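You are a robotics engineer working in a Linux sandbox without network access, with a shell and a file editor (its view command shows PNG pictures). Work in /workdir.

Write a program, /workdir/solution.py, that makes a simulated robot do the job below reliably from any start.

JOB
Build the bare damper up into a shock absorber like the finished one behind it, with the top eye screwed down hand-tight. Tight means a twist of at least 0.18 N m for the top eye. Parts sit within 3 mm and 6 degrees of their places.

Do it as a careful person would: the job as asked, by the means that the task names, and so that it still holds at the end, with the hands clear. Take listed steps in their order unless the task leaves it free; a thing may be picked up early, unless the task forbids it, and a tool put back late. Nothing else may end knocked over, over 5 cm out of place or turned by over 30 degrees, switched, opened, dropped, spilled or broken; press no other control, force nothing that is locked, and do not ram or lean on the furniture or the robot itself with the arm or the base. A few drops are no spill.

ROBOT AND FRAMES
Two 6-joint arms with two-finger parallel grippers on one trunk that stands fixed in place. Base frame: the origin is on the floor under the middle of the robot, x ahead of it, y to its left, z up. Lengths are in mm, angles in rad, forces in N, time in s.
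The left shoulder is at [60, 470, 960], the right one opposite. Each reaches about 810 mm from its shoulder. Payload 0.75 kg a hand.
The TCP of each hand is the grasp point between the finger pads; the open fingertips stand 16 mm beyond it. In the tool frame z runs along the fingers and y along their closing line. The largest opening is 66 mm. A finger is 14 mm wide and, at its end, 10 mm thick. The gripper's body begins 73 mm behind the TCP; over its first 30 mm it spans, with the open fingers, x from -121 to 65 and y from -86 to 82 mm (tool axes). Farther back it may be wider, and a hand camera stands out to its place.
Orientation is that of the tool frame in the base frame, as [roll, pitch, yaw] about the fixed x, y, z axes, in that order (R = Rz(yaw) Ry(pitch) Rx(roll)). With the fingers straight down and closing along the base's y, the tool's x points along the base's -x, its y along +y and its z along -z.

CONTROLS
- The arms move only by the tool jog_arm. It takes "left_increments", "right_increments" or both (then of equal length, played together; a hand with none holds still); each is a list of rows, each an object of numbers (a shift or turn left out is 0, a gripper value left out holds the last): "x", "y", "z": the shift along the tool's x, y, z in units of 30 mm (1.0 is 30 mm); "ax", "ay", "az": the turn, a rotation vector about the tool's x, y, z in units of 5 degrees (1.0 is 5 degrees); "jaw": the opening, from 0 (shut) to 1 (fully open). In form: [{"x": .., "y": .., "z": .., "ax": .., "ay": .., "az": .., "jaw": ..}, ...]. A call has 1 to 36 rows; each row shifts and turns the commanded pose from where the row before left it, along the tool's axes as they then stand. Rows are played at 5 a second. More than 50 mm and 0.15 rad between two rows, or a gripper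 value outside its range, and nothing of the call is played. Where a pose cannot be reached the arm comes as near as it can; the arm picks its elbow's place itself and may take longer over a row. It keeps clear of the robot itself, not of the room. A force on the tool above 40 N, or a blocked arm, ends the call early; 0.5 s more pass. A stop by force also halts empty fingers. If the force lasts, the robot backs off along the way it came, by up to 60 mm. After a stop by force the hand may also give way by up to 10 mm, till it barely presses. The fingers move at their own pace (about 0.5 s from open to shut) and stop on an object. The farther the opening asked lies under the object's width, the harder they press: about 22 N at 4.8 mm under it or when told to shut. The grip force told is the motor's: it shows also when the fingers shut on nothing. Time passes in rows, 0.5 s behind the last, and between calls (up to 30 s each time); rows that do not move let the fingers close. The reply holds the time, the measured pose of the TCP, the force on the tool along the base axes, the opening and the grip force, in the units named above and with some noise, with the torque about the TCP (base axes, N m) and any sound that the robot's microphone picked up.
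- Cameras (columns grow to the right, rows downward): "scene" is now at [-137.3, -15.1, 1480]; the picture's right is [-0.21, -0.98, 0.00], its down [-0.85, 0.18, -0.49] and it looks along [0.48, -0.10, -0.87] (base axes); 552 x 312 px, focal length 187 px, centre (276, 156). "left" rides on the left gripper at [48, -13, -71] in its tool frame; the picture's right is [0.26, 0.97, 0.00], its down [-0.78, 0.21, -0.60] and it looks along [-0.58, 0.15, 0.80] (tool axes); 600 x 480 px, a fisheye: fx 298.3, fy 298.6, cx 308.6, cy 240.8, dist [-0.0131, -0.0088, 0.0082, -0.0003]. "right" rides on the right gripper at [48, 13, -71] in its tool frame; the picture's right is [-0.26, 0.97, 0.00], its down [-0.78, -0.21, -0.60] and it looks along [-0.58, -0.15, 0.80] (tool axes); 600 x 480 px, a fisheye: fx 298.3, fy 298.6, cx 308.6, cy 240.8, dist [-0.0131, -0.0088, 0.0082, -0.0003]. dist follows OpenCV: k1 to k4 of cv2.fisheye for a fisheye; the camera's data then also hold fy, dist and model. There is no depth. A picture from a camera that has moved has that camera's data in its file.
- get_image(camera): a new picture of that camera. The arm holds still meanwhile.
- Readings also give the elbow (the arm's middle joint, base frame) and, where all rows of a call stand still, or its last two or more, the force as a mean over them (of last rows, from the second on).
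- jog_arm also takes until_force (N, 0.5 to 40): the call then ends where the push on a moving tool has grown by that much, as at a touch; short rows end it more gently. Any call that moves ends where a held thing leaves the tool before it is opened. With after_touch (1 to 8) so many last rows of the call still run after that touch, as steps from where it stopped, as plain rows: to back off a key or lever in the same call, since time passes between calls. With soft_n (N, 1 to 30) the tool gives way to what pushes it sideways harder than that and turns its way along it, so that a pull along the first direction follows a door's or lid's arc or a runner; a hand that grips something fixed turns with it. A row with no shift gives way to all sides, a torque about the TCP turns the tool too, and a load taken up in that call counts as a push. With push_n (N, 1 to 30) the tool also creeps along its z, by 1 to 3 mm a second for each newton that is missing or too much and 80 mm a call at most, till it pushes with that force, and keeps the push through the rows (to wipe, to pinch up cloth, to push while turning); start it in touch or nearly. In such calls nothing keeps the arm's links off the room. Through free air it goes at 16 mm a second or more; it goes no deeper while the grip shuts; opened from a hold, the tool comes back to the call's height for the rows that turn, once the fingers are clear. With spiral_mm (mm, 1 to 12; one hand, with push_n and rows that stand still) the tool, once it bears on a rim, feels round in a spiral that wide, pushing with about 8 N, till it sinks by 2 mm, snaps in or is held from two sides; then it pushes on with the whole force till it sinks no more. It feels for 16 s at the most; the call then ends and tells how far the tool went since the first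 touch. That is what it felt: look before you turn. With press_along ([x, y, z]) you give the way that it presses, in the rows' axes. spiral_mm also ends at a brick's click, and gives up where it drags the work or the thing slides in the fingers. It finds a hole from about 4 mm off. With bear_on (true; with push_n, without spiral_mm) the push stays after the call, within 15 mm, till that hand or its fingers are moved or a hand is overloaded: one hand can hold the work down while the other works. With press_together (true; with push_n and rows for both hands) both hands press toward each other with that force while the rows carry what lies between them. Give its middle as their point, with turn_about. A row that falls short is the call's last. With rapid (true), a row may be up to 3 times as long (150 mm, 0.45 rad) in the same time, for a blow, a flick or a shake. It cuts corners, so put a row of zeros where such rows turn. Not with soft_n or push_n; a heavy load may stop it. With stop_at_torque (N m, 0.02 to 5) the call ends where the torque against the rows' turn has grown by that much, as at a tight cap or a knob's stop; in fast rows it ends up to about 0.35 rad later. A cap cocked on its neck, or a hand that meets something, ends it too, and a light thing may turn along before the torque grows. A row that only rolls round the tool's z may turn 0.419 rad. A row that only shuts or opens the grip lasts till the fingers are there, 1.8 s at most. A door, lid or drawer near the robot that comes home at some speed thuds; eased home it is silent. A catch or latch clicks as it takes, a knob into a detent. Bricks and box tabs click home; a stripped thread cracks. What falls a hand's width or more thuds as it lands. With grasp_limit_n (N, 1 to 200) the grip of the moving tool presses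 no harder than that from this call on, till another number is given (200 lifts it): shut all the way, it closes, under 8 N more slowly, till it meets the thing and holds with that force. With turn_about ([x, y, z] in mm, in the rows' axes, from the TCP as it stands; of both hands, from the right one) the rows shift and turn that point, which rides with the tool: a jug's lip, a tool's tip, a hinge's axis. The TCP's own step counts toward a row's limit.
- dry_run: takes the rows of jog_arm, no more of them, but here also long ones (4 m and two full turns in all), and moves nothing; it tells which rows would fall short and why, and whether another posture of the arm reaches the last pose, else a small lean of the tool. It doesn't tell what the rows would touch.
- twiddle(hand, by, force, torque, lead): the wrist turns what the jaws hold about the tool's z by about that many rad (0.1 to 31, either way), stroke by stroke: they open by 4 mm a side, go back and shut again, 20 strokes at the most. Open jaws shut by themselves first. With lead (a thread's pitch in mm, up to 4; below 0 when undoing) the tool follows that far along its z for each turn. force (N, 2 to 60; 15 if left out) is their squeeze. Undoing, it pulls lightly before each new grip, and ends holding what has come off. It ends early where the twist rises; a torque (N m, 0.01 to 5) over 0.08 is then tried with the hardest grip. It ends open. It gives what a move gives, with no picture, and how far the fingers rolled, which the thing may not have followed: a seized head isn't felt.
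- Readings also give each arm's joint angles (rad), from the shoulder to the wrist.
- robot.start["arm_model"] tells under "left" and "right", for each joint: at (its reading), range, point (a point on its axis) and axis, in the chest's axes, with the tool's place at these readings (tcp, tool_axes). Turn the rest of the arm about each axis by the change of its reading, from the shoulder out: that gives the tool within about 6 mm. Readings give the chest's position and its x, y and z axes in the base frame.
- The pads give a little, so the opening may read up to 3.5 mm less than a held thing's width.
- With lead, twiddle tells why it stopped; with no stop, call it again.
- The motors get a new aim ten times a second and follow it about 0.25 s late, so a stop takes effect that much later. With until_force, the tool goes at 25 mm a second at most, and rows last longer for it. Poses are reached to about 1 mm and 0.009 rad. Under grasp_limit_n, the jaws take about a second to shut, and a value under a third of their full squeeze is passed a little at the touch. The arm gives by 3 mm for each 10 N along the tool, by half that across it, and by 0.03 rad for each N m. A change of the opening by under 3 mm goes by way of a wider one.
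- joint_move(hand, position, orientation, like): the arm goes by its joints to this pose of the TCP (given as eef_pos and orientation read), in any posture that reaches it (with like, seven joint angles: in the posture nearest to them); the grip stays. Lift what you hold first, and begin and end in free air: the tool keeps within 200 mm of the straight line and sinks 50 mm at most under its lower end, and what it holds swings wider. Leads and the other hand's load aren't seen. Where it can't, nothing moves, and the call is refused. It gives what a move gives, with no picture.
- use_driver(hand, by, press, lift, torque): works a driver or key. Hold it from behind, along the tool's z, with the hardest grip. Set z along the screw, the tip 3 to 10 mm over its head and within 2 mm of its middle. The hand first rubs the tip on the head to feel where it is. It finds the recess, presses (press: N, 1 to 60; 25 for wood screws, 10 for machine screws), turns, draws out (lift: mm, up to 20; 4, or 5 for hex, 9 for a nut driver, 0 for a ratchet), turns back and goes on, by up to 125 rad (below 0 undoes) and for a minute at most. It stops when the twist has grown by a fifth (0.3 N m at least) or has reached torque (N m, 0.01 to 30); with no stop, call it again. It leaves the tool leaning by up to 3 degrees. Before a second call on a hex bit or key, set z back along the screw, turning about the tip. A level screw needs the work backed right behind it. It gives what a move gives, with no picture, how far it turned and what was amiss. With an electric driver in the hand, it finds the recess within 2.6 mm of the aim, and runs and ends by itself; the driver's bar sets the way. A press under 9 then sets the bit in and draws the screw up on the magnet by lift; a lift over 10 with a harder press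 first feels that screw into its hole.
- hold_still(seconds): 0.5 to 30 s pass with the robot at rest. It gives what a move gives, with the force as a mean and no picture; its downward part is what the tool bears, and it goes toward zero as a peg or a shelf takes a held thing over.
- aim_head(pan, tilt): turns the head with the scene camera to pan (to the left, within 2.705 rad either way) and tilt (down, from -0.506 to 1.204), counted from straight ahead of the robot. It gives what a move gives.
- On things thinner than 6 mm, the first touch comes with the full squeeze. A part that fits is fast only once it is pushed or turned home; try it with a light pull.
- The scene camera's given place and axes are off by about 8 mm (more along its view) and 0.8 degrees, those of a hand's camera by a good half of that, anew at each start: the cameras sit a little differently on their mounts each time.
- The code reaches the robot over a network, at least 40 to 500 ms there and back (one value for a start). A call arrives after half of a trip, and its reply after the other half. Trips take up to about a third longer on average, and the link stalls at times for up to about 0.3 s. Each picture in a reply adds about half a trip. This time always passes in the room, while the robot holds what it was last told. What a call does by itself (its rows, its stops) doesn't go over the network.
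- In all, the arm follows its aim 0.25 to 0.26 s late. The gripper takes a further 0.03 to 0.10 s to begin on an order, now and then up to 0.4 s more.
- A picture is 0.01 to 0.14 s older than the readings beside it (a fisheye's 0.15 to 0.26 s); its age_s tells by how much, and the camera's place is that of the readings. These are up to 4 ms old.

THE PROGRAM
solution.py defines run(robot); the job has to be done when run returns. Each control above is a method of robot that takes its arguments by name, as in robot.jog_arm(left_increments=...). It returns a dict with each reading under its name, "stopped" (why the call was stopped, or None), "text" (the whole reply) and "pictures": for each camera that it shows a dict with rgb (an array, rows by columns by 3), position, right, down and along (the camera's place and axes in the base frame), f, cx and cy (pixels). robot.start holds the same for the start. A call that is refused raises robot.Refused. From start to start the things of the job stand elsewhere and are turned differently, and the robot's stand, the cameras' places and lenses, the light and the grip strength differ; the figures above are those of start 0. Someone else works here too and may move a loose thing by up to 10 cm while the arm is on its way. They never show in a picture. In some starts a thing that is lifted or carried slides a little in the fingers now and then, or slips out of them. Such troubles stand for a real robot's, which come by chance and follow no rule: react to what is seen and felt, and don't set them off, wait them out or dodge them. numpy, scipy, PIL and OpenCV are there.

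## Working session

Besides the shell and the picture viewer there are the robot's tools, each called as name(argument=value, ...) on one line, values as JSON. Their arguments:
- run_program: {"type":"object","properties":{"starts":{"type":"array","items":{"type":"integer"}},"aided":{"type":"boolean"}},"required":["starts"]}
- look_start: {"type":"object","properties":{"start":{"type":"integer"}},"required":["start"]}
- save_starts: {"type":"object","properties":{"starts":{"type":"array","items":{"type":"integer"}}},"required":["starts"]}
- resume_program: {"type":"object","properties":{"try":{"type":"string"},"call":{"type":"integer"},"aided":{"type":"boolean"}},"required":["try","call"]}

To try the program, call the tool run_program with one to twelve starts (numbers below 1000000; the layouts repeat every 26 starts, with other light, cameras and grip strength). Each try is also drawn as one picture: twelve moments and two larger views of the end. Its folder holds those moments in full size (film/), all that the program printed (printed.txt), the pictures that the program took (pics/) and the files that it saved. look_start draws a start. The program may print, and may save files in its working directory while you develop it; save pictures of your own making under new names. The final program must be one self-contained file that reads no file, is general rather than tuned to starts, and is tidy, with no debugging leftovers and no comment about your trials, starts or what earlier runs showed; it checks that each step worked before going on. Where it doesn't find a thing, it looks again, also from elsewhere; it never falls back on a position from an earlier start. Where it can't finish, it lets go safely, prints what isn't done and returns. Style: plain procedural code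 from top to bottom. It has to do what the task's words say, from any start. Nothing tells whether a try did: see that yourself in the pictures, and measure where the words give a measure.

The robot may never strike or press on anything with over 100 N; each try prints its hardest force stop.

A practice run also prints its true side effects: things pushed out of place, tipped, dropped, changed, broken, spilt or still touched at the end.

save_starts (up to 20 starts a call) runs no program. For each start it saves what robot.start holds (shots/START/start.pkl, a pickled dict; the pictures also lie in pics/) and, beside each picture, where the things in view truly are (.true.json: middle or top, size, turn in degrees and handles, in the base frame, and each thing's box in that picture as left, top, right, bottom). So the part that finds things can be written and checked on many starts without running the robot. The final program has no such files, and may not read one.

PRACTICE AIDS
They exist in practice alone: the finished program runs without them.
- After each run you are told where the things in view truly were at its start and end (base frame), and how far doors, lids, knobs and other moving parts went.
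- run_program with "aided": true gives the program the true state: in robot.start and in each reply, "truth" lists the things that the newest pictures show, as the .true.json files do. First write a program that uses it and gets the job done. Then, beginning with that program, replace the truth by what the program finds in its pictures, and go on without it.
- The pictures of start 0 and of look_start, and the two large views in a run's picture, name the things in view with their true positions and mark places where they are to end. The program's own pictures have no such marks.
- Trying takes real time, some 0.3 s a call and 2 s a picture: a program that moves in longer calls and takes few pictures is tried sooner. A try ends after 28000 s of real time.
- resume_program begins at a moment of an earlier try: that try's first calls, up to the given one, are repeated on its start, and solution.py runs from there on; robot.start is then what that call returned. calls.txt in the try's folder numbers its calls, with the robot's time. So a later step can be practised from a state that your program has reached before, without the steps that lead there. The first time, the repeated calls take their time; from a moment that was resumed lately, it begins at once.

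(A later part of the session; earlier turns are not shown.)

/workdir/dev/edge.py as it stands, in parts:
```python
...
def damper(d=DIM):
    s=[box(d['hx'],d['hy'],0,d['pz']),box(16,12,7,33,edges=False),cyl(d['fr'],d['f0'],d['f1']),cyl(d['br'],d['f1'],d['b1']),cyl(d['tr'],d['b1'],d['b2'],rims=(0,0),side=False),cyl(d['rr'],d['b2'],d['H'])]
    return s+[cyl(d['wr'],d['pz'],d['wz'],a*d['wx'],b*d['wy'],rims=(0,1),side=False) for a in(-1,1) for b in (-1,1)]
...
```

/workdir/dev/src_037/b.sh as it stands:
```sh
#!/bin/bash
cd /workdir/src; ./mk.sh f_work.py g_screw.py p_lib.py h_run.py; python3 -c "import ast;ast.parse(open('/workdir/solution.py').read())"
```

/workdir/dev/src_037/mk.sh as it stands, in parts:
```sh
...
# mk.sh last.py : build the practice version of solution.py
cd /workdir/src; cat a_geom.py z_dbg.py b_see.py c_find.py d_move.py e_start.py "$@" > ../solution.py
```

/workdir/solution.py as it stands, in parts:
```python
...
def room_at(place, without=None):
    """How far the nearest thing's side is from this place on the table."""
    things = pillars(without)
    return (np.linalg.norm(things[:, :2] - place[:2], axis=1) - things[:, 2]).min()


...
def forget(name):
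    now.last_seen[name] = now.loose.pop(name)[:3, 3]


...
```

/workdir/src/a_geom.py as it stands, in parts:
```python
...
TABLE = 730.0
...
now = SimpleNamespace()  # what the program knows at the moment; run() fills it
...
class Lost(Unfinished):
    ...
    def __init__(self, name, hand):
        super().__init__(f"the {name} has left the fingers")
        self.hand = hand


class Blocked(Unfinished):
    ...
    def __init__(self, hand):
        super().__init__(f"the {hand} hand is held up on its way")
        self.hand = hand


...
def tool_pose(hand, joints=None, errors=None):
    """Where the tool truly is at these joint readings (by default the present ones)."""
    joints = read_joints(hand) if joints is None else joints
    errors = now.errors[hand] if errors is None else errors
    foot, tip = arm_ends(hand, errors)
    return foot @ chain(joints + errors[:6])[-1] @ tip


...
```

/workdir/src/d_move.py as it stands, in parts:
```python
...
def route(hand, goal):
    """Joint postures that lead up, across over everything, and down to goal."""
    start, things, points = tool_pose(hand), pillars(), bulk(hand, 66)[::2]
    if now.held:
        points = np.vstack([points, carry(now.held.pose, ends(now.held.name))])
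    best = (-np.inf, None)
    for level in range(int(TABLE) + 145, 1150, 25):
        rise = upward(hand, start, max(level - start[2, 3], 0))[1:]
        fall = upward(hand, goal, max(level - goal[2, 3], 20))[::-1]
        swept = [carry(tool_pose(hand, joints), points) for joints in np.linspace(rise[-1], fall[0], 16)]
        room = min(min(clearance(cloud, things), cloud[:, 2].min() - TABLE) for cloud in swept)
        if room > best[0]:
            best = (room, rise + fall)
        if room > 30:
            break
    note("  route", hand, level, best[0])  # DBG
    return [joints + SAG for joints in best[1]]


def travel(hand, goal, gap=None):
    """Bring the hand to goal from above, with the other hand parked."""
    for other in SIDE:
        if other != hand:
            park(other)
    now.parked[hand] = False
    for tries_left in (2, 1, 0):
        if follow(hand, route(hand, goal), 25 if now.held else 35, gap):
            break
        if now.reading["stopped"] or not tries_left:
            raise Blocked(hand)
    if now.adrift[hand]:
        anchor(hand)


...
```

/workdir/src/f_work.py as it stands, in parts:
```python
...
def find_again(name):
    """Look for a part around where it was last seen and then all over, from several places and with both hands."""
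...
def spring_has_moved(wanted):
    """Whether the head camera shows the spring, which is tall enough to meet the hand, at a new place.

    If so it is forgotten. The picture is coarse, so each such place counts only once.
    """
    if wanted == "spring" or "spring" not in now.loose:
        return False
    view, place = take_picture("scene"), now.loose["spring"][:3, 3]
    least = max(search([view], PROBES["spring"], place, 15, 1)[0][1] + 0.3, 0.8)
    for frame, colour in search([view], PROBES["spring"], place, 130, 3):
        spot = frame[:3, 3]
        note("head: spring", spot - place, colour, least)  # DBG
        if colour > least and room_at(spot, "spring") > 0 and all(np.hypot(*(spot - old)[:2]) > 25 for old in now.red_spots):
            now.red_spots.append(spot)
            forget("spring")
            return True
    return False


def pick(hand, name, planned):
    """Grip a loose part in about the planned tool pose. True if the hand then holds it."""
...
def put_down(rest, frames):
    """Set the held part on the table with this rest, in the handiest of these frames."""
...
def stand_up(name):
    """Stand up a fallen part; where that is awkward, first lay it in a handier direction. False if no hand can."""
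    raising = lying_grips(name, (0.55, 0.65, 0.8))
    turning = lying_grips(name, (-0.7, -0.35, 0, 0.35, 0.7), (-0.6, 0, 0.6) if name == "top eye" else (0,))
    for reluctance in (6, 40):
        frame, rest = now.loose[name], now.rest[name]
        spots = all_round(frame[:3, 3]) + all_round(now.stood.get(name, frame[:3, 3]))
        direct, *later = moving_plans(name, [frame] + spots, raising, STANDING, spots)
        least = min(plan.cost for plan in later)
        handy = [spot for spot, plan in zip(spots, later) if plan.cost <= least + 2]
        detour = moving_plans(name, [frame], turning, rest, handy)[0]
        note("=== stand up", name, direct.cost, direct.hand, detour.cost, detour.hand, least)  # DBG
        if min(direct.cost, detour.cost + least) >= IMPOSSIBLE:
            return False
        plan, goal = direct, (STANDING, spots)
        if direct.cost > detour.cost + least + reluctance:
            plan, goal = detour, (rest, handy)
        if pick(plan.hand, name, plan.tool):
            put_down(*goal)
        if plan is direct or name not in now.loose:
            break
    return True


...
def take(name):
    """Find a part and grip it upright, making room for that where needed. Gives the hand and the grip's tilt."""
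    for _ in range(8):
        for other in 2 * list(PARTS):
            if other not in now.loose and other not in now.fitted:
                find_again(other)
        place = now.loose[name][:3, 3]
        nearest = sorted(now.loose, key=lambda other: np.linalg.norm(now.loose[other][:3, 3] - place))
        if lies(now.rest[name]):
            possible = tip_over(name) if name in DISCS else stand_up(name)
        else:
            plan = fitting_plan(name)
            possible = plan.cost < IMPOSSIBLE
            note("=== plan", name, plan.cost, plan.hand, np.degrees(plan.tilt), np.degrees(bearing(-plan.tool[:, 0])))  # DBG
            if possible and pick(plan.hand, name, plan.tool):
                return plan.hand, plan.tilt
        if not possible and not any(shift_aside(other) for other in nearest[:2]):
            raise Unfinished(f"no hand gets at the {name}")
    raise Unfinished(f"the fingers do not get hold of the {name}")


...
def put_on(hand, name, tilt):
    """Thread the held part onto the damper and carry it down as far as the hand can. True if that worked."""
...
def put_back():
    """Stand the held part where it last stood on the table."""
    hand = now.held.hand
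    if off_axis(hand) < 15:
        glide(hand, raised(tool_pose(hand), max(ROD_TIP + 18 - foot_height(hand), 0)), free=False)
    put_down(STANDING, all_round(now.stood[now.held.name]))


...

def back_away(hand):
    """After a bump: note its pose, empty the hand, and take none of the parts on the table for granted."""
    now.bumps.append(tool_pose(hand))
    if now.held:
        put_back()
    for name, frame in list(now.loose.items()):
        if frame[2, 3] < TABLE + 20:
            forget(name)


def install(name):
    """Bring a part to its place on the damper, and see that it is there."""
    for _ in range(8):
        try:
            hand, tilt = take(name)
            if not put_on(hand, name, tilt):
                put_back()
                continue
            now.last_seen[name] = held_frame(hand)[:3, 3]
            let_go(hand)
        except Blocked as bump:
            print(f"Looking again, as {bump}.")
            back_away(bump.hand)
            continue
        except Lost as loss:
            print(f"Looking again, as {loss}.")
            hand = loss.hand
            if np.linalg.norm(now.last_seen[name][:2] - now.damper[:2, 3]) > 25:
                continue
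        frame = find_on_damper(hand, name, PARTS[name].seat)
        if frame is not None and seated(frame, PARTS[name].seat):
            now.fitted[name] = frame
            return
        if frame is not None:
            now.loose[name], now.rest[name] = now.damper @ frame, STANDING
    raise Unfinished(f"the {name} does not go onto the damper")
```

```bash
cd /workdir/src && python3 - <<'E'
def sub(f,a,b):
    s=open(f).read(); assert s.count(a)==1,(f,a,s.count(a)); open(f,'w').write(s.replace(a,b))
sub('a_geom.py','''        super().__init__(f"the {name} has left the fingers")
        self.hand = hand
''','''        super().__init__(f"the {name} has left the fingers")
        self.name, self.hand = name, hand
''')
sub('d_move.py','''        if now.reading["stopped"] or not tries_left:
''','''        if not tries_left or now.reading["stopped"] and not now.held:
''')
sub('f_work.py','''        if colour > least and room_at(spot, "spring") > 0 and all(np.hypot(*(spot - old)[:2]) > 25 for old in now.red_spots):
''','''        new = all(np.linalg.norm(spot - old) > 25 for old in now.red_spots)
        if colour > least and new and room_at(spot, "spring") > 0:
''')
s=open('f_work.py').read()
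a=s.index('def back_away(hand):'); b=s.index('def install(name):')
s=s[:a]+'''def heed_bump(hand):
    """Note where the hand was held up. If it is empty, take none of the parts on the table for granted."""
    now.bumps.append(tool_pose(hand))
    for name, frame in list(now.loose.items()):
        if frame[2, 3] < TABLE + 20 and not now.held:
            forget(name)


'''+s[b:]
open('f_work.py','w').write(s)
sub('f_work.py','back_away(bump.hand)','heed_bump(bump.hand)')
sub('f_work.py','''            hand, tilt = take(name)
            if not put_on(hand, name, tilt):
                put_back()
                continue
''','''            if now.held:
                put_back()
            hand, tilt = take(name)
            if not put_on(hand, name, tilt):
                continue
''')
sub('f_work.py','''            if np.linalg.norm(now.last_seen[name][:2] - now.damper[:2, 3]) > 25:
''','''            if loss.name != name or np.linalg.norm(now.last_seen[name][:2] - now.damper[:2, 3]) > 25:
''')
sub('f_work.py','''        if pick(plan.hand, name, plan.tool):
            put_down(*goal)
        if plan is direct or name not in now.loose:
            break
''','''        if not pick(plan.hand, name, plan.tool):
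            break
        put_down(*goal)
        if plan is direct:
            break
''')
sub('f_work.py','''                find_again(other)
        place = now.loose[name][:3, 3]
''','''                find_again(other)
        if name not in now.loose:
            continue
        place = now.loose[name][:3, 3]
''')
E
python3 fin.py; cd ..; diff dev/solution_037.py solution.py
```

```text
unused: []
long: [] lines 1651
28a29,36
>         self.name, self.hand = name, hand
> 
> 
> class Blocked(Unfinished):
>     """The hand has not got where it was sent."""
> 
>     def __init__(self, hand):
>         super().__init__(f"the {hand} hand is held up on its way")
863,864c871,875
<     if not any(follow(hand, route(hand, goal), 25 if now.held else 35, gap) for _ in range(3)):
<         raise Unfinished(f"the {hand} arm is blocked on its way")
---
>     for tries_left in (2, 1, 0):
>         if follow(hand, route(hand, goal), 25 if now.held else 35, gap):
>             break
>         if not tries_left or now.reading["stopped"] and not now.held:
>             raise Blocked(hand)
868a880,886
> def come_down(hand, target, **options):
>     """Glide down to a pose, and see that nothing holds the hand up."""
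>     glide(hand, target, **options)
>     if tool_pose(hand)[2, 3] > target[2, 3] + 8:
>         raise Blocked(hand)
> 
> 
923c941
<     """How bad a pose is that the hand comes down to from rise above it."""
---
>     """How bad a pose is that the hand comes down to from rise above it; one where it was held up before is bad."""
931a950,951
>     bumps = sum(np.linalg.norm(bump[:2, 3] - tool[:2, 3]) < 30 and np.trace(bump[:3, :3].T @ tool[:3, :3]) > 2.6
>                 for bump in now.bumps)
933c953,954
<             + 4 * stretch + max(strayed - WORK_AREA, 0) / 20 + 0.5 * abs(joints[3]) + 0.15 * abs(joints[5]))
---
>             + 4 * stretch + max(strayed - WORK_AREA, 0) / 20 + 0.5 * abs(joints[3]) + 0.15 * abs(joints[5])
>             + 30 * bumps)
1016a1038
>     now.bumps, now.red_spots = [], []
1108a1131,1149
> def spring_has_moved(wanted):
>     """Whether the head camera shows the spring, which is tall enough to meet the hand, at a new place.
> 
>     If so it is forgotten. The picture is coarse, so each such place counts only once.
>     """
>     if wanted == "spring" or "spring" not in now.loose:
>         return False
>     view, place = take_picture("scene"), now.loose["spring"][:3, 3]
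>     least = max(search([view], PROBES["spring"], place, 15, 1)[0][1] + 0.3, 0.8)
>     for frame, colour in search([view], PROBES["spring"], place, 130, 3):
>         spot = frame[:3, 3]
>         new = all(np.linalg.norm(spot - old) > 25 for old in now.red_spots)
>         if colour > least and new and room_at(spot, "spring") > 0:
>             now.red_spots.append(spot)
>             forget("spring")
>             return True
>     return False
> 
> 
1112a1154,1155
>     if spring_has_moved(name):
>         return False
1113a1157,1158
>     if spring_has_moved(name):
>         return False
1119,1120c1164,1165
<         glide(hand, raised(tool, height))
<     glide(hand, tool, 3, free=False)
---
>         come_down(hand, raised(tool, height))
>     come_down(hand, tool, pace=3, free=False)
1174,1176c1219,1222
<         if pick(plan.hand, name, plan.tool):
<             put_down(*goal)
<         if plan is direct or name not in now.loose:
---
>         if not pick(plan.hand, name, plan.tool):
>             break
>         put_down(*goal)
>         if plan is direct:
1228a1275,1276
>         if name not in now.loose:
>             continue
1426a1475,1482
> def heed_bump(hand):
>     """Note where the hand was held up. If it is empty, take none of the parts on the table for granted."""
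>     now.bumps.append(tool_pose(hand))
>     for name, frame in list(now.loose.items()):
>         if frame[2, 3] < TABLE + 20 and not now.held:
>             forget(name)
> 
> 
1430a1487,1488
>             if now.held:
>                 put_back()
1433d1490
<                 put_back()
1436a1494,1497
>         except Blocked as bump:
>             print(f"Looking again, as {bump}.")
>             heed_bump(bump.hand)
>             continue
1440c1501
<             if np.linalg.norm(now.last_seen[name][:2] - now.damper[:2, 3]) > 25:
---
>             if loss.name != name or np.linalg.norm(now.last_seen[name][:2] - now.damper[:2, 3]) > 25:
```

```bash
cd /workdir; ls; wc -l solution.py; cp solution.py dev/solution_039.py; rm -rf dev/src_039; cp -r src dev/src_039; python3 -m py_compile solution.py && echo ok; grep -n "DBG\|truth\|open(" solution.py | head
```

```text
dev
pics
runs
shots
solution.py
src
start0
1651 solution.py
ok
```

```bash
cd /workdir; sed -n 1,420p solution.py
```

```text
"""Build the bare damper up into a shock absorber: collar, bump stop, spring, cap and top eye.

Lengths are in mm and angles in rad. Poses are 4 x 4 matrices. The damper is fixed to the table, so it
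serves as the landmark against which the joint errors of both arms are measured from their pictures.
"""
from types import SimpleNamespace

import cv2
import numpy as np
from scipy.spatial.transform import Rotation

X, Y, Z = np.eye(3)
TABLE = 730.0
DECK_EDGE, DECK_TOP = 172, 834  # the robot's own deck
SIDE = {"right": 1, "left": -1}

now = SimpleNamespace()  # what the program knows at the moment; run() fills it


class Unfinished(Exception):
    """A step did not work; the text tells what is amiss."""


class Lost(Unfinished):
    """The held part is no longer between the fingers."""

    def __init__(self, name, hand):
        super().__init__(f"the {name} has left the fingers")
        self.name, self.hand = name, hand


class Blocked(Unfinished):
    """The hand has not got where it was sent."""

    def __init__(self, hand):
        super().__init__(f"the {hand} hand is held up on its way")
        self.hand = hand


# ---------------------------------------------------------------- poses

def turn(vector):
    return cv2.Rodrigues(np.array(vector, float))[0]


def pose(place=(0, 0, 0), axes=np.eye(3)):
    result = np.eye(4)
    result[:3, :3], result[:3, 3] = axes, place
    return result


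def inverse(frame):
    return pose(-frame[:3, :3].T @ frame[:3, 3], frame[:3, :3].T)


def carry(frame, points):
    return points @ frame[:3, :3].T + frame[:3, 3]


def nudge(twist):
    """The pose made of a shift and a rotation vector."""
    return pose(twist[:3], turn(twist[3:]))


def twist_of(frame):
    return np.r_[frame[:3, 3], Rotation.from_matrix(frame[:3, :3]).as_rotvec()]


def raised(frame, height):
    return pose(height * Z) @ frame


def leaning(tilt, heading):
    """Tool axes with the fingers down, their tips swung out by tilt toward heading."""
    return turn(heading * Z) @ turn((np.pi - tilt) * Y)


def bearing(vector):
    return np.arctan2(vector[1], vector[0])


def wrapped(angle):
    return (angle + np.pi) % (2 * np.pi) - np.pi


def unit(vectors):
    return vectors / np.maximum(np.linalg.norm(vectors, axis=-1, keepdims=True), 1e-9)


# ---------------------------------------------------------------- the arms

UPPER_ARM, ELBOW_SET, FOREARM, WRIST_TO_TCP = 300.0, 60.0, 300.0, 200.0
LINKS = np.array([0 * Z, UPPER_ARM * Z + ELBOW_SET * X, FOREARM * Z, 0 * Z, 0 * Z, WRIST_TO_TCP * Z])
JOINT_AXES = (Z, Y, Y, Z, Y, Z)
JOINT_LOW = np.array([-2.9, -1.7, 0.3, -2.0, 0.25, -3.0])
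JOINT_HIGH = np.array([2.9, 1.19, 2.9, 2.0, 2.15, 3.0])
# How far an arm may be off: six joint zeros, the shoulder's shift and lean, the tool's shift and lean.
ARM_DOUBT = np.array([0.05] * 6 + [30, 30, 6, 0.008, 0.008] + [1, 1, 1, 0.005, 0.005])


def shoulder(hand):
    return np.array([60.0, -470.0 * SIDE[hand], 960.0])


def read_joints(hand):
    side = SIDE[hand]
    return np.array(now.reading[hand + "_joint angles"])[[0, 1, 3, 4, 5, 6]] * [side, 1, 1, side, 1, side]


def chain(joints):
    """The poses of all links of a faultless arm, from its shoulder."""
    frames = [np.eye(4)]
    for angle, axis, link in zip(joints, JOINT_AXES, LINKS):
        axes = turn(angle * axis)
        frames.append(frames[-1] @ pose(axes @ link, axes))
    return frames


def arm_ends(hand, errors):
    return (pose(shoulder(hand) + errors[6:9], turn([*errors[9:11], 0])),
            pose(errors[11:14], turn([*errors[14:16], 0])))


def tool_pose(hand, joints=None, errors=None):
    """Where the tool truly is at these joint readings (by default the present ones)."""
    joints = read_joints(hand) if joints is None else joints
    errors = now.errors[hand] if errors is None else errors
    foot, tip = arm_ends(hand, errors)
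    return foot @ chain(joints + errors[:6])[-1] @ tip


def joints_for(hand, tool):
    """The joint readings that truly bring the tool to this pose, or as near as the stretched arm comes."""
    foot, tip = arm_ends(hand, now.errors[hand])
    flange = inverse(foot) @ tool @ inverse(tip)
    wrist = flange[:3, 3] - WRIST_TO_TCP * flange[:3, 2]
    upper, crook = np.hypot(UPPER_ARM, ELBOW_SET), np.arctan2(ELBOW_SET, UPPER_ARM)
    bend = np.arccos(np.clip((wrist @ wrist - upper ** 2 - FOREARM ** 2) / (2 * upper * FOREARM), -1, 1))
    slope = np.arctan2(np.hypot(*wrist[:2]), wrist[2])
    slope -= np.arctan2(FOREARM * np.sin(bend), upper + FOREARM * np.cos(bend))
    rest = (turn(bearing(wrist) * Z) @ turn((slope + bend) * Y)).T @ flange[:3, :3]
    joints = [bearing(wrist), slope - crook, bend + crook, bearing(rest[:, 2]),
              np.arccos(np.clip(rest[2, 2], -1, 1)), np.arctan2(rest[2, 1], -rest[2, 0])]
    return wrapped(joints - now.errors[hand][:6])


def slack(hand, tool):
    """By how much (rad) the joint nearest to its limit stays inside it at this pose."""
    joints = joints_for(hand, tool)
    bend = joints[2] + now.errors[hand][2] - JOINT_LOW[2]
    return min(bend, (joints - JOINT_LOW).min(), (JOINT_HIGH - joints).min())


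# ---------------------------------------------------------------- shapes
# A shape is a list of (kind, pose, data): solids that hide things, and edges that show in a picture.

def curve(points, kind="edge"):
    return [(kind, np.eye(4), (points, unit(np.gradient(points, axis=0))))]


def line(start, end):
    count = max(3, int(np.linalg.norm(np.subtract(end, start)) / 2.5))
    return curve(np.linspace(start, end, 2 * count + 1)[1::2])


def ring(radius, height):
    angles = np.linspace(0, 2 * np.pi, int(2.5 * radius) + 4, endpoint=False)
    return np.column_stack([radius * np.cos(angles), radius * np.sin(angles), height + 0 * angles])


def rim(radius, height):
    return curve(ring(radius, height))


def post(radius, bottom, top, kind="post"):
    return [(kind, pose((bottom + top) / 2 * Z), (radius, (top - bottom) / 2))]


def disc(radius, bottom, top):
    return post(radius, bottom, top) + rim(radius, bottom) + rim(radius, top)


def block(half_x, half_y, bottom, top):
    return [("block", pose((bottom + top) / 2 * Z), np.array([half_x, half_y, (top - bottom) / 2]))]


def polygon(corners, height):
    return [edge for k in range(len(corners)) for edge in line([*corners[k - 1], height], [*corners[k], height])]


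def placed(frame, shape):
    return [(kind, frame @ own, data) for kind, own, data in shape]


def coil():
    turns = np.linspace(0, COIL_TURNS[-1], 260)
    angles = 2 * np.pi * turns
    heights = np.interp(turns, COIL_TURNS, COIL_HEIGHTS)
    return curve(np.column_stack([COIL_RADIUS * np.cos(angles), COIL_RADIUS * np.sin(angles), heights]), "wire")


COIL_RADIUS, WIRE_RADIUS = 21.4, 2.8
COIL_TURNS, COIL_HEIGHTS = (0, 0.8, 6.7, 7.5), (3, 7.9, 108.3, 113.2)
ROD_TIP = 192.0
PLATE = [(-35, -42), (35, -42), (35, 42), (-35, 42)]
DAMPER = (block(35, 42, 0, 6.5) + polygon(PLATE, 0) + polygon(PLATE, 6.5) + block(16, 12, 7, 33)
          + [edge for x in (-23, 23) for y in (-30, 30) for edge in placed(pose((x, y, 0)), rim(7, 9))]
          + disc(22, 41, 44) + disc(15, 44, 113) + post(12, 113, 116, "core") + disc(5, 116, ROD_TIP))
EYE_RING = pose(32.5 * Z, turn(np.pi / 2 * X))
NUT = [(10.4 * np.cos(k * np.pi / 3), 10.4 * np.sin(k * np.pi / 3)) for k in range(6)]
SHAPES = {
    "collar": disc(25.4, 0, 7.5) + disc(18.2, 7.5, 18) + rim(15.5, 18) + rim(15.5, 0),
    "bump stop": disc(13, 0, 21.3) + rim(5.1, 21.3),
    "spring": coil(),
    "cap": (post(15.2, 0, 6.4, "core") + rim(6.5, 0) + rim(15.2, 0) + rim(17.7, 6.4)
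            + disc(25.5, 6.4, 18) + rim(5.3, 18)),
    "top eye": (placed(EYE_RING, disc(15.2, -10, 10) + rim(11.6, -10.7) + rim(11.6, 10.7)) + post(9, 0, 16, "core")
                + polygon(NUT, 0) + [edge for corner in NUT for edge in line([*corner, 0], [*corner, 15.5])]),
}
# Colour probes: (cue, weight, radius, height) of rings about a thing's upright axis.
PROBES = {
    "damper": [("red", 1, 30, 8), ("red", -1, 66, 0), ("wood", 0.4, 66, 0), ("dark", 0.35, 8, 60),
               ("dark", 0.35, 8, 100), ("red", -0.5, 8, 100), ("red", -0.5, 18, 140)],
    "finished": [("red", 0.6, 36, 8), ("red", 0.5, 18, 80), ("red", 0.5, 18, 140), ("dark", 0.6, 14, 175),
                 ("red", -0.6, 66, 0), ("dark", -0.4, 40, 175)],
    "collar": [("grey", 0.5, 21, 8), ("wood", -0.5, 21, 8), ("wood", 0.7, 35, 8), ("dark", -0.5, 21, 8),
               ("grey", -0.3, 35, 8), ("red", -1, 21, 8)],
    "bump stop": [("yellow", 0.5, 9, 8), ("yellow", 0.5, 9, 18), ("yellow", -0.7, 24, 8)],
    "spring": [("red", 0.5, 18, 18), ("red", 0.5, 18, 60), ("red", 0.5, 18, 100), ("red", -0.5, 42, 60),
               ("dark", -0.5, 8, 60)],
    "cap": [("grey", 0.5, 11, 18), ("grey", 0.5, 21, 18), ("dark", 0.2, 16, 18), ("grey", -0.5, 35, 18),
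            ("wood", 0.3, 37, 18), ("red", -1, 35, 18)],
    "top eye": [("wood", -0.3, 5, 18), ("wood", -0.4, 8, 36), ("grey", 0.4, 8, 36), ("wood", 0.7, 27, 36),
                ("yellow", -1, 5, 18), ("red", -1, 5, 18)],
}
LYING_PROBES = {
    "spring": [("red", 0.9, 12, 25), ("red", 0.6, 30, 25), ("red", 1.5, 52, 25), ("red", -1.5, 70, 25)],
    "top eye": [("dark", 0.3, 8, 21), ("grey", 0.4, 13, 21), ("wood", 0.5, 29, 21), ("yellow", -1, 8, 21),
                ("red", -1, 8, 21)],
}


def hidden(shape, points, eye):
    """Which points lie behind one of the shape's solids, seen from eye."""
    result = np.zeros(len(points), bool)
    for kind, frame, data in shape:
        if kind in ("edge", "wire"):
            continue
        start = (points - frame[:3, 3]) @ frame[:3, :3]
        way = (eye - points) @ frame[:3, :3] + 1e-9
        half = (data if kind == "block" else np.array([1e6, 1e6, data[1]])) - 0.15
        low, high = (-half - start) / way, (half - start) / way
        enter, leave = np.minimum(low, high).max(1), np.maximum(low, high).min(1)
        if kind != "block":
            square = (way[:, :2] ** 2).sum(1)
            middle = -(start[:, :2] * way[:, :2]).sum(1) / square
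            depth = middle ** 2 - ((start[:, :2] ** 2).sum(1) - (data[0] - 0.15) ** 2) / square
            chord = np.sqrt(np.maximum(depth, 0))
            enter, leave = np.maximum(enter, middle - chord), np.minimum(leave, middle + chord)
        result |= np.maximum(enter, 0) < np.minimum(leave, 1)
    return result


def outline(shape, eye):
    """Points on the shape's edges and silhouettes seen from eye, their directions, and which are on red wire."""
    edges = []
    for kind, frame, data in shape:
        local = carry(inverse(frame), eye)
        if kind == "edge":
            edges.append((frame, *data, False))
        elif kind == "wire":
            for along in (data[1], -data[1]):
                across = WIRE_RADIUS * unit(np.cross(along, local - data[0]))
                cosines = unit(data[0] + 1.6 * across - local) @ unit(data[0] - local).T
                bare = ((1 - cosines ** 2) * ((data[0] - local) ** 2).sum(1)).min(1) > WIRE_RADIUS ** 2
                edges.append((frame, (data[0] + across)[bare], along[bare], True))
        elif kind == "post" and np.hypot(*local[:2]) > 1.05 * data[0]:
            for side in (-1, 1):
                foot = turn((bearing(local) + side * np.arccos(data[0] / np.hypot(*local[:2]))) * Z) @ X * data[0]
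                edges.append((frame, *line(foot - data[1] * Z, foot + data[1] * Z)[0][2], False))
    return (np.vstack([carry(frame, points) for frame, points, _, _ in edges]),
            np.vstack([along @ frame[:3, :3].T for frame, _, along, _ in edges]),
            np.concatenate([np.full(len(points), red) for _, points, _, red in edges]))


# ---------------------------------------------------------------- pictures

def project(view, points):
    """The pixels of points given in the camera's axes."""
    across = np.hypot(points[..., 0], points[..., 1]) + 1e-9
    if "dist" in view:
        angle = np.arctan2(across, points[..., 2])
        scale = angle * np.polyval([*view["dist"][::-1], 1], np.minimum(angle, 1.4) ** 2) / across
    else:
        scale = 1 / np.maximum(points[..., 2], 1e-3)
    focal = [view["f"], view.get("fy", view["f"])]
    return points[..., :2] * scale[..., None] * focal + [view["cx"], view["cy"]]


def sample(image, pixels):
    flat = np.clip(pixels, -9, 9999).astype(np.float32).reshape(len(pixels), -1, 2)
    values = cv2.remap(image, flat[..., 0], flat[..., 1], cv2.INTER_LINEAR)
    return values.reshape(pixels.shape[:-1] + image.shape[2:])


def ramp(values, low, high):
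    return np.clip((values - low) / (high - low), 0, 1)


def cues(view):
    """Maps of how red, yellow, dark, grey or wooden each pixel is, judged against the table around it."""
    if "cues" not in view:
        logs = np.log(cv2.GaussianBlur(view["rgb"].astype(np.float32), (0, 0), 0.6) + 10)
        tones = np.dstack([logs[..., 0] - logs[..., 1], logs[..., 1] - logs[..., 2], logs.mean(2)])
        warm, green, light = tones.transpose(2, 0, 1)
        table = (view["free"] > 0) & (warm + green > 0.3) & (np.abs(warm - green + 0.1) < 0.17) & (light > 4.2)
        tones -= np.median(tones[table if table.sum() > 500 else view["free"] > 0], axis=0)
        table = view["free"] * (np.abs(tones) < [0.1, 0.12, 0.7]).all(2)
        sums = cv2.GaussianBlur((np.dstack([tones, np.ones_like(table)]) * table[..., None])[::4, ::4], (0, 0), 6)
        sums = cv2.resize(sums, table.shape[::-1])
        warm, green, light = (tones - sums[..., :3] / (sums[..., 3:] + 0.02)).transpose(2, 0, 1)
        maps = {"red": ramp(warm - green, 0.15, 0.4) * ramp(warm, -0.02, 0.1),
                "yellow": ramp(green - warm, 0.2, 0.45) * ramp(light, -0.9, -0.6),
                "dark": ramp(-light, 0.35, 0.8) * ramp(warm, 0.35, 0.1),
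                "grey": ramp(-warm - green, 0.12, 0.32),
                "wood": ramp(np.hypot(warm, green), 0.2, 0.07) * ramp(np.abs(light), 0.5, 0.2)}
        view["cues"] = {name: (values * view["free"]).astype(np.float32) for name, values in maps.items()}
    return view["cues"]


def search(views, probes, centre, span, count):
    """The places on the table within span of centre where the probes fit best, as (pose, score)."""
    step, border = 3, 24
    ticks = step * np.arange(-span // step - border, span // step + border + 1)
    grid = np.stack(np.meshgrid(centre[0] + ticks, centre[1] + ticks, [TABLE], indexing="ij"), -1)[:, :, 0]
    pixels = {height: [project(view, carry(inverse(view["pose"]), grid + height * Z)) for view in views]
              for height in {probe[3] for probe in probes}}
    offsets = step * np.hypot(*np.mgrid[-border:border + 1, -border:border + 1])
    scores = 0
    for cue, weight, radius, height in probes:
        band = ramp(np.abs(offsets - radius), step, 0)
        hits = sum(sample(cues(view)[cue], at) for view, at in zip(views, pixels[height]))
        seen = sum(sample(view["free"], at) for view, at in zip(views, pixels[height]))
        hits, seen = (cv2.filter2D(layer, -1, band / band.sum()) for layer in (hits, seen))
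        scores = scores + weight * hits / np.maximum(seen, 0.6)
    scores[(np.linalg.norm(grid[..., :2] - centre[:2], axis=2) > span) | (grid[..., 0] < DECK_EDGE + 15)] = -9
    found = []
    while len(found) < count and scores.max() > -9:
        best = grid[np.unravel_index(scores.argmax(), scores.shape)]
        found.append((pose(best), scores.max()))
        scores[np.linalg.norm(grid - best, axis=2) < 30] = -9
    return found


def edges_across(view, pixels, normals, red, reach):
    """Where along each normal the picture has edges, and how clear they are. On red wire only red ones count."""
    steps = np.arange(-reach - 1.5, reach + 1.51, 0.5)
    spots = pixels[:, None] + steps[:, None] * normals[:, None]
    along = (normals[:, ::-1] * [1, -1])[:, None]
    colours = sum(sample(view["soft"], spots + side * along) for side in (-1, 0, 1)) / 3
    changes = colours[:, 2:] - colours[:, :-2]
    slopes = np.where(red[:, None], np.maximum(changes @ [-0.7, 0.7, 0], 0), np.linalg.norm(changes, axis=2))
    before, here, after = slopes[:, :-2], slopes[:, 1:-1], slopes[:, 2:]
    peak = (here >= before) & (here > after)
    offsets = steps[2:-2] + 0.25 * (before - after) / np.minimum(before - 2 * here + after, -1e-6)
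    return np.where(peak, offsets, 0), np.where(peak, here ** 2 / (here ** 2 + 64), 0) ** 2


def edge_terms(view, shape, frame, spread, width):
    """For the visible edge points of a shape: their pixel shift per unknown, and the edges near them."""
    to_camera = inverse(view["pose"]) @ frame
    eye = inverse(to_camera)[:3, 3]
    points, along, red = outline(shape, eye)
    pixels = project(view, carry(to_camera, points))
    along = project(view, carry(to_camera, points + 0.1 * along)) - pixels
    length = np.linalg.norm(along, axis=1)
    keep = (length > 0.3 * np.median(length)) & (sample(view["free"], pixels) > 0.98)
    keep &= ~hidden(shape, points, eye) & ~hidden(view["screens"], carry(frame, points), view["pose"][:3, 3])
    if keep.sum() < 12:
        return None
    points, pixels, normals = points[keep], pixels[keep], unit(along[keep, ::-1] * [-1, 1])
    shifts = [((project(view, carry(to_camera @ nudge(1e-3 * twist), points)) - pixels) * normals).sum(1)
              for twist in spread.T]
    return (1e3 * np.array(shifts).T, *edges_across(view, pixels, normals, red[keep], np.ceil(2.5 * width)))


def fit(views, shape, frame, spread, widths=(6, 4, 2.5, 1.5, 1, 0.8)):
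    """Move a shape from frame till its edges lie on those in the views.

    The columns of spread are the twists by which it may be off. Gives its pose, the share of its edge
    points that found an edge, and the information that the edges hold on the columns.
    """
    unknowns = np.zeros(spread.shape[1])
    for width in widths:
        terms = [edge_terms(view, shape, frame @ nudge(spread @ unknowns), spread, width) for view in views]
        if not any(terms):
            return frame, 0.0, None
        shifts, offsets, clarity = (np.vstack(column) for column in zip(*filter(None, terms)))
        change = np.zeros_like(unknowns)
        for _ in range(6):
            pull = clarity * np.exp(-0.5 * ((offsets - (shifts @ change)[:, None]) / width) ** 2)
            matched = pull.sum(1) / (pull.sum(1) + 0.15)
            weighted = shifts.T * matched / max(width, 1.5) ** 2
            wanted = (pull * offsets).sum(1) / (pull.sum(1) + 1e-9)
            change = np.linalg.solve(weighted @ shifts + np.eye(len(change)), weighted @ wanted - unknowns)
        unknowns = unknowns + change
    return frame @ nudge(spread @ unknowns), matched.sum() / max(len(matched), 40), weighted @ shifts


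def best_fit(views, shape, frames, spread, widths=(6, 4, 2.5, 1.5, 1, 0.8)):
    """Fit from several first guesses and finish the most promising ones."""
    rough = sorted((fit(views, shape, frame, spread, widths[:-2]) for frame in frames), key=lambda found: -found[1])
    return max((fit(views, shape, found[0], spread, widths[-3:]) for found in rough[:3]), key=lambda found: found[1])


# ---------------------------------------------------------------- the hand cameras

# Corners of a finger in the tool frame, y counted outward from its inner face.
FINGER_CORNERS = np.array([[8.3, 0.39, 15.53], [-1.45, -0.03, 14.15], [-25.25, 6.64, -51.25], [17.9, 24.51, -35.48]])
FINGER_HULLS = (np.vstack([FINGER_CORNERS, [[-25, 24, -51], [21, 5, -40]]]),
```

run_program(starts=[138,139,140,141,142,143,144,160])

```text
start 138: the program ran to its end; ended at 357 s after 98 calls; force stops 0; side effects: sh spring on the floor; picture: runs/039_start138/film.png
truly, at the start (base frame, mm): spring collar middle [421.0, -83.0, 739.0], turned 145.0 degrees; yellow bump stop middle [360.0, 71.0, 741.0], turned 0.0 degrees; red shock spring middle [435.0, 95.0, 787.0], turned -55.0 degrees; black spring cap middle [287.0, -174.0, 739.0], turned -135.0 degrees; top eye middle [353.0, 135.0, 754.0], turned -24.0 degrees
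truly, at the end (base frame, mm): spring collar middle [330.0, -50.0, 783.0], turned -124.0 degrees; yellow bump stop middle [330.0, -50.0, 856.0], turned 7.0 degrees; black spring cap middle [287.0, -174.0, 739.0], turned -135.0 degrees; top eye middle [353.0, 135.0, 754.0], turned -24.0 degrees; silver gear shaft middle [370.0, -415.0, 777.0], turned 90.0 degrees; brown gear shaft middle [370.0, -479.0, 777.0], turned 90.0 degrees; small red-sealed bearing middle [285.0, -415.0, 742.0], turned 90.0 degrees; large red-sealed bearing middle [285.0, -479.0, 744.0], turned 90.0 degrees; shaft block middle [325.0, -447.0, 742.0], turned -90.0 degrees; medium brown gear middle [495.0, -435.0, 740.0], turned -120.0 degrees; small silver gear middle [495.0, -520.0, 740.0], turned 70.0 degrees; large brown gear middle [495.0, -610.0, 740.0], turned -52.0 degrees
Looking again, as the spring has left the fingers.
Stopped, as the spring is not to be seen. Not done: fit the spring, fit the cap, fit the top eye, screw the top eye down.

start 139: the program ran to its end; ended at 567 s after 180 calls; force stops 0; side effects: none; picture: runs/039_start139/film.png
truly, at the start (base frame, mm): spring collar middle [379.0, -38.0, 739.0], turned 10.0 degrees; yellow bump stop middle [315.0, -272.0, 741.0], turned -69.0 degrees; red shock spring middle [462.0, -178.0, 787.0], turned 8.0 degrees; black spring cap middle [402.0, -275.0, 739.0], turned -138.0 degrees; top eye middle [573.0, -146.0, 754.0], turned -19.0 degrees
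truly, at the end (base frame, mm): spring collar middle [381.0, -150.0, 783.0], turned -18.0 degrees; yellow bump stop middle [380.0, -150.0, 856.0], turned -56.0 degrees; red shock spring middle [381.0, -151.0, 839.0], turned 36.0 degrees; black spring cap middle [380.0, -150.0, 900.0], turned -115.0 degrees; top eye middle [380.0, -150.0, 933.0], turned 16.0 degrees; silver gear shaft middle [420.0, -515.0, 777.0], turned 90.0 degrees; brown gear shaft middle [420.0, -579.0, 777.0], turned 90.0 degrees; small red-sealed bearing middle [335.0, -515.0, 742.0], turned 90.0 degrees; shaft block middle [375.0, -547.0, 742.0], turned -90.0 degrees; large red-sealed bearing middle [335.0, -579.0, 744.0], turned 90.0 degrees; medium brown gear middle [545.0, -535.0, 740.0], turned -120.0 degrees
The top eye stands a twist of 0.46 N m.
The shock absorber is built and its top eye is tight.

start 140: the program ran to its end; ended at 167 s after 48 calls; force stops 0; side effects: sh spring is still touched; picture: runs/039_start140/film.png
truly, at the start (base frame, mm): spring collar middle [596.0, 116.0, 739.0], turned 11.0 degrees; yellow bump stop middle [494.0, -172.0, 741.0], turned -109.0 degrees; red shock spring middle [472.0, 72.0, 787.0], turned -57.0 degrees; black spring cap middle [316.0, 64.0, 739.0], turned -138.0 degrees; top eye middle [332.0, -72.0, 754.0], turned -108.0 degrees; silver gear shaft middle [420.0, -365.0, 777.0], turned 90.0 degrees; small red-sealed bearing middle [335.0, -365.0, 742.0], turned 90.0 degrees
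truly, at the end (base frame, mm): spring collar middle [680.0, 81.0, 739.0], turned 11.0 degrees; yellow bump stop middle [494.0, -172.0, 741.0], turned -109.0 degrees; red shock spring middle [469.0, 75.0, 792.0], turned -58.0 degrees; black spring cap middle [316.0, 64.0, 739.0], turned -138.0 degrees; top eye middle [332.0, -72.0, 754.0], turned -108.0 degrees; brown gear shaft middle [420.0, -429.0, 777.0], turned 90.0 degrees; silver gear shaft middle [420.0, -365.0, 777.0], turned 90.0 degrees; large red-sealed bearing middle [335.0, -429.0, 744.0], turned 90.0 degrees; small red-sealed bearing middle [335.0, -365.0, 742.0], turned 90.0 degrees; shaft block middle [375.0, -397.0, 742.0], turned -90.0 degrees; small silver gear middle [545.0, -470.0, 740.0], turned 70.0 degrees; medium brown gear middle [545.0, -385.0, 740.0], turned -120.0 degrees
Stopped, as the spring does not get down to the table. Not done: fit the collar, fit the bump stop, fit the spring, fit the cap, fit the top eye, screw the top eye down.
The part in the hand was not put back: the spring does not get down to the table

start 141: the program ran to its end; ended at 788 s after 249 calls; force stops 0; side effects: none; picture: runs/039_start141/film.png
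truly, at the start (base frame, mm): spring collar middle [553.0, 200.0, 739.0], turned -33.0 degrees; yellow bump stop middle [468.0, 138.0, 741.0], turned -141.0 degrees; red shock spring middle [388.0, -92.0, 787.0], turned -132.0 degrees; black spring cap middle [469.0, 13.0, 739.0], turned -10.0 degrees; top eye middle [335.0, -4.0, 754.0], turned 178.0 degrees; silver gear shaft middle [420.0, -265.0, 777.0], turned 90.0 degrees; small red-sealed bearing middle [335.0, -265.0, 742.0], turned 90.0 degrees; shaft block middle [375.0, -297.0, 742.0], turned -90.0 degrees; brown gear shaft middle [420.0, -329.0, 777.0], turned 90.0 degrees; large red-sealed bearing middle [335.0, -329.0, 744.0], turned 90.0 degrees
truly, at the end (base frame, mm): spring collar middle [380.0, 100.0, 783.0], turned -45.0 degrees; yellow bump stop middle [380.0, 100.0, 856.0], turned 138.0 degrees; red shock spring middle [381.0, 99.0, 839.0], turned -95.0 degrees; black spring cap middle [380.0, 100.0, 900.0], turned 4.0 degrees; top eye middle [380.0, 100.0, 933.0], turned 103.0 degrees; brown gear shaft middle [420.0, -329.0, 777.0], turned 90.0 degrees; silver gear shaft middle [420.0, -265.0, 777.0], turned 90.0 degrees; large red-sealed bearing middle [335.0, -329.0, 744.0], turned 90.0 degrees; shaft block middle [375.0, -297.0, 742.0], turned -90.0 degrees; small red-sealed bearing middle [335.0, -265.0, 742.0], turned 90.0 degrees; large brown gear middle [545.0, -460.0, 740.0], turned -52.0 degrees; small silver gear middle [545.0, -370.0, 740.0], turned 70.0 degrees; long gear tray middle [545.0, -505.0, 735.0], turned -90.0 degrees; large silver gear middle [545.0, -545.0, 740.0], turned -137.0 degrees; medium brown gear middle [545.0, -285.0, 740.0], turned -120.0 degrees
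Looking again, as the cap has left the fingers.
Looking again, as the top eye has left the fingers.
The top eye stands a twist of 0.48 N m.
The shock absorber is built and its top eye is tight.

start 142: the program ran to its end; ended at 521 s after 181 calls; force stops 0; side effects: none; picture: runs/039_start142/film.png
truly, at the start (base frame, mm): spring collar middle [558.0, -139.0, 739.0], turned 63.0 degrees; yellow bump stop middle [431.0, -298.0, 741.0], turned 6.0 degrees; red shock spring middle [560.0, 40.0, 787.0], turned -116.0 degrees; black spring cap middle [355.0, -379.0, 739.0], turned -55.0 degrees; top eye middle [341.0, -166.0, 754.0], turned 6.0 degrees
truly, at the end (base frame, mm): spring collar middle [430.0, -149.0, 783.0], turned 68.0 degrees; yellow bump stop middle [430.0, -150.0, 856.0], turned 24.0 degrees; red shock spring middle [431.0, -149.0, 839.0], turned 165.0 degrees; black spring cap middle [430.0, -149.0, 900.0], turned -37.0 degrees; top eye middle [430.0, -150.0, 933.0], turned 8.0 degrees; silver gear shaft middle [470.0, -515.0, 777.0], turned 90.0 degrees; small red-sealed bearing middle [385.0, -515.0, 742.0], turned 90.0 degrees; brown gear shaft middle [470.0, -579.0, 777.0], turned 90.0 degrees; large red-sealed bearing middle [385.0, -579.0, 744.0], turned 90.0 degrees; shaft block middle [425.0, -547.0, 742.0], turned -90.0 degrees
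The top eye stands a twist of 0.43 N m.
The shock absorber is built and its top eye is tight.

start 143: the program ran to its end; ended at 798 s after 253 calls; force stops 0; side effects: none; picture: runs/039_start143/film.png
truly, at the start (base frame, mm): spring collar middle [303.0, 128.0, 739.0], turned 25.0 degrees; yellow bump stop middle [246.0, 62.0, 741.0], turned -54.0 degrees; red shock spring middle [478.0, 170.0, 787.0], turned 155.0 degrees; black spring cap middle [349.0, 203.0, 739.0], turned -97.0 degrees; top eye middle [455.0, -71.0, 754.0], turned 56.0 degrees
truly, at the end (base frame, mm): spring collar middle [410.0, 57.0, 783.0], turned 51.0 degrees; yellow bump stop middle [410.0, 57.0, 856.0], turned 64.0 degrees; red shock spring middle [411.0, 56.0, 839.0], turned 138.0 degrees; black spring cap middle [410.0, 57.0, 900.0], turned -111.0 degrees; top eye middle [410.0, 57.0, 933.0], turned -171.0 degrees
Looking again, as the top eye has left the fingers.
Looking again, as the top eye has left the fingers.
Looking again, as the top eye has left the fingers.
The top eye stands a twist of 0.49 N m.
The shock absorber is built and its top eye is tight.

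start 144: the program ran to its end; ended at 552 s after 193 calls; force stops 0; side effects: none; picture: runs/039_start144/film.png
truly, at the start (base frame, mm): spring collar middle [493.0, -60.0, 739.0], turned -154.0 degrees; yellow bump stop middle [556.0, 10.0, 741.0], turned 42.0 degrees; red shock spring middle [476.0, 44.0, 787.0], turned -171.0 degrees; black spring cap middle [322.0, 72.0, 739.0], turned -45.0 degrees; top eye middle [283.0, -175.0, 754.0], turned 168.0 degrees; silver gear shaft middle [370.0, -415.0, 777.0], turned 90.0 degrees; small red-sealed bearing middle [285.0, -415.0, 742.0], turned 90.0 degrees; brown gear shaft middle [370.0, -479.0, 777.0], turned 90.0 degrees; shaft block middle [325.0, -447.0, 742.0], turned -90.0 degrees
truly, at the end (base frame, mm): spring collar middle [330.0, -50.0, 783.0], turned -62.0 degrees; yellow bump stop middle [330.0, -50.0, 856.0], turned -47.0 degrees; red shock spring middle [331.0, -49.0, 839.0], turned -147.0 degrees; black spring cap middle [330.0, -50.0, 900.0], turned -47.0 degrees; top eye middle [330.0, -50.0, 933.0], turned -174.0 degrees; silver gear shaft middle [370.0, -415.0, 777.0], turned 90.0 degrees; brown gear shaft middle [370.0, -479.0, 777.0], turned 90.0 degrees; small red-sealed bearing middle [285.0, -415.0, 742.0], turned 90.0 degrees; large red-sealed bearing middle [285.0, -479.0, 744.0], turned 90.0 degrees; shaft block middle [325.0, -447.0, 742.0], turned -90.0 degrees; medium brown gear middle [495.0, -435.0, 740.0], turned -120.0 degrees; small silver gear middle [495.0, -520.0, 740.0], turned 70.0 degrees; large brown gear middle [495.0, -610.0, 740.0], turned -52.0 degrees
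The top eye stands a twist of 0.47 N m.
The shock absorber is built and its top eye is tight.

start 160: the program ran to its end; ended at 565 s after 188 calls; force stops 0; side effects: none; picture: runs/039_start160/film.png
truly, at the start (base frame, mm): spring collar middle [329.0, -221.0, 739.0], turned 90.0 degrees; yellow bump stop middle [443.0, -299.0, 741.0], turned -118.0 degrees; red shock spring middle [401.0, -220.0, 787.0], turned -159.0 degrees; black spring cap middle [491.0, -160.0, 739.0], turned 4.0 degrees; top eye middle [299.0, 32.0, 754.0], turned 118.0 degrees; silver gear shaft middle [420.0, -465.0, 777.0], turned 90.0 degrees; brown gear shaft middle [420.0, -529.0, 777.0], turned 90.0 degrees; small red-sealed bearing middle [335.0, -465.0, 742.0], turned 90.0 degrees; shaft block middle [375.0, -497.0, 742.0], turned -90.0 degrees; large red-sealed bearing middle [335.0, -529.0, 744.0], turned 90.0 degrees; medium brown gear middle [545.0, -485.0, 740.0], turned -120.0 degrees; small silver gear middle [545.0, -570.0, 740.0], turned 70.0 degrees
truly, at the end (base frame, mm): spring collar middle [380.0, -100.0, 783.0], turned 153.0 degrees; yellow bump stop middle [380.0, -100.0, 856.0], turned 28.0 degrees; red shock spring middle [380.0, -101.0, 839.0], turned -148.0 degrees; black spring cap middle [380.0, -100.0, 900.0], turned 43.0 degrees; top eye middle [380.0, -100.0, 933.0], turned 20.0 degrees; silver gear shaft middle [420.0, -465.0, 777.0], turned 90.0 degrees; brown gear shaft middle [420.0, -529.0, 777.0], turned 90.0 degrees; small red-sealed bearing middle [335.0, -465.0, 742.0], turned 90.0 degrees; large red-sealed bearing middle [335.0, -529.0, 744.0], turned 90.0 degrees; shaft block middle [375.0,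 -497.0, 742.0], turned -90.0 degrees; medium brown gear middle [545.0, -485.0, 740.0], turned -120.0 degrees; small silver gear middle [545.0, -570.0, 740.0], turned 70.0 degrees
The top eye stands a twist of 0.47 N m.
The shock absorber is built and its top eye is tight.
```

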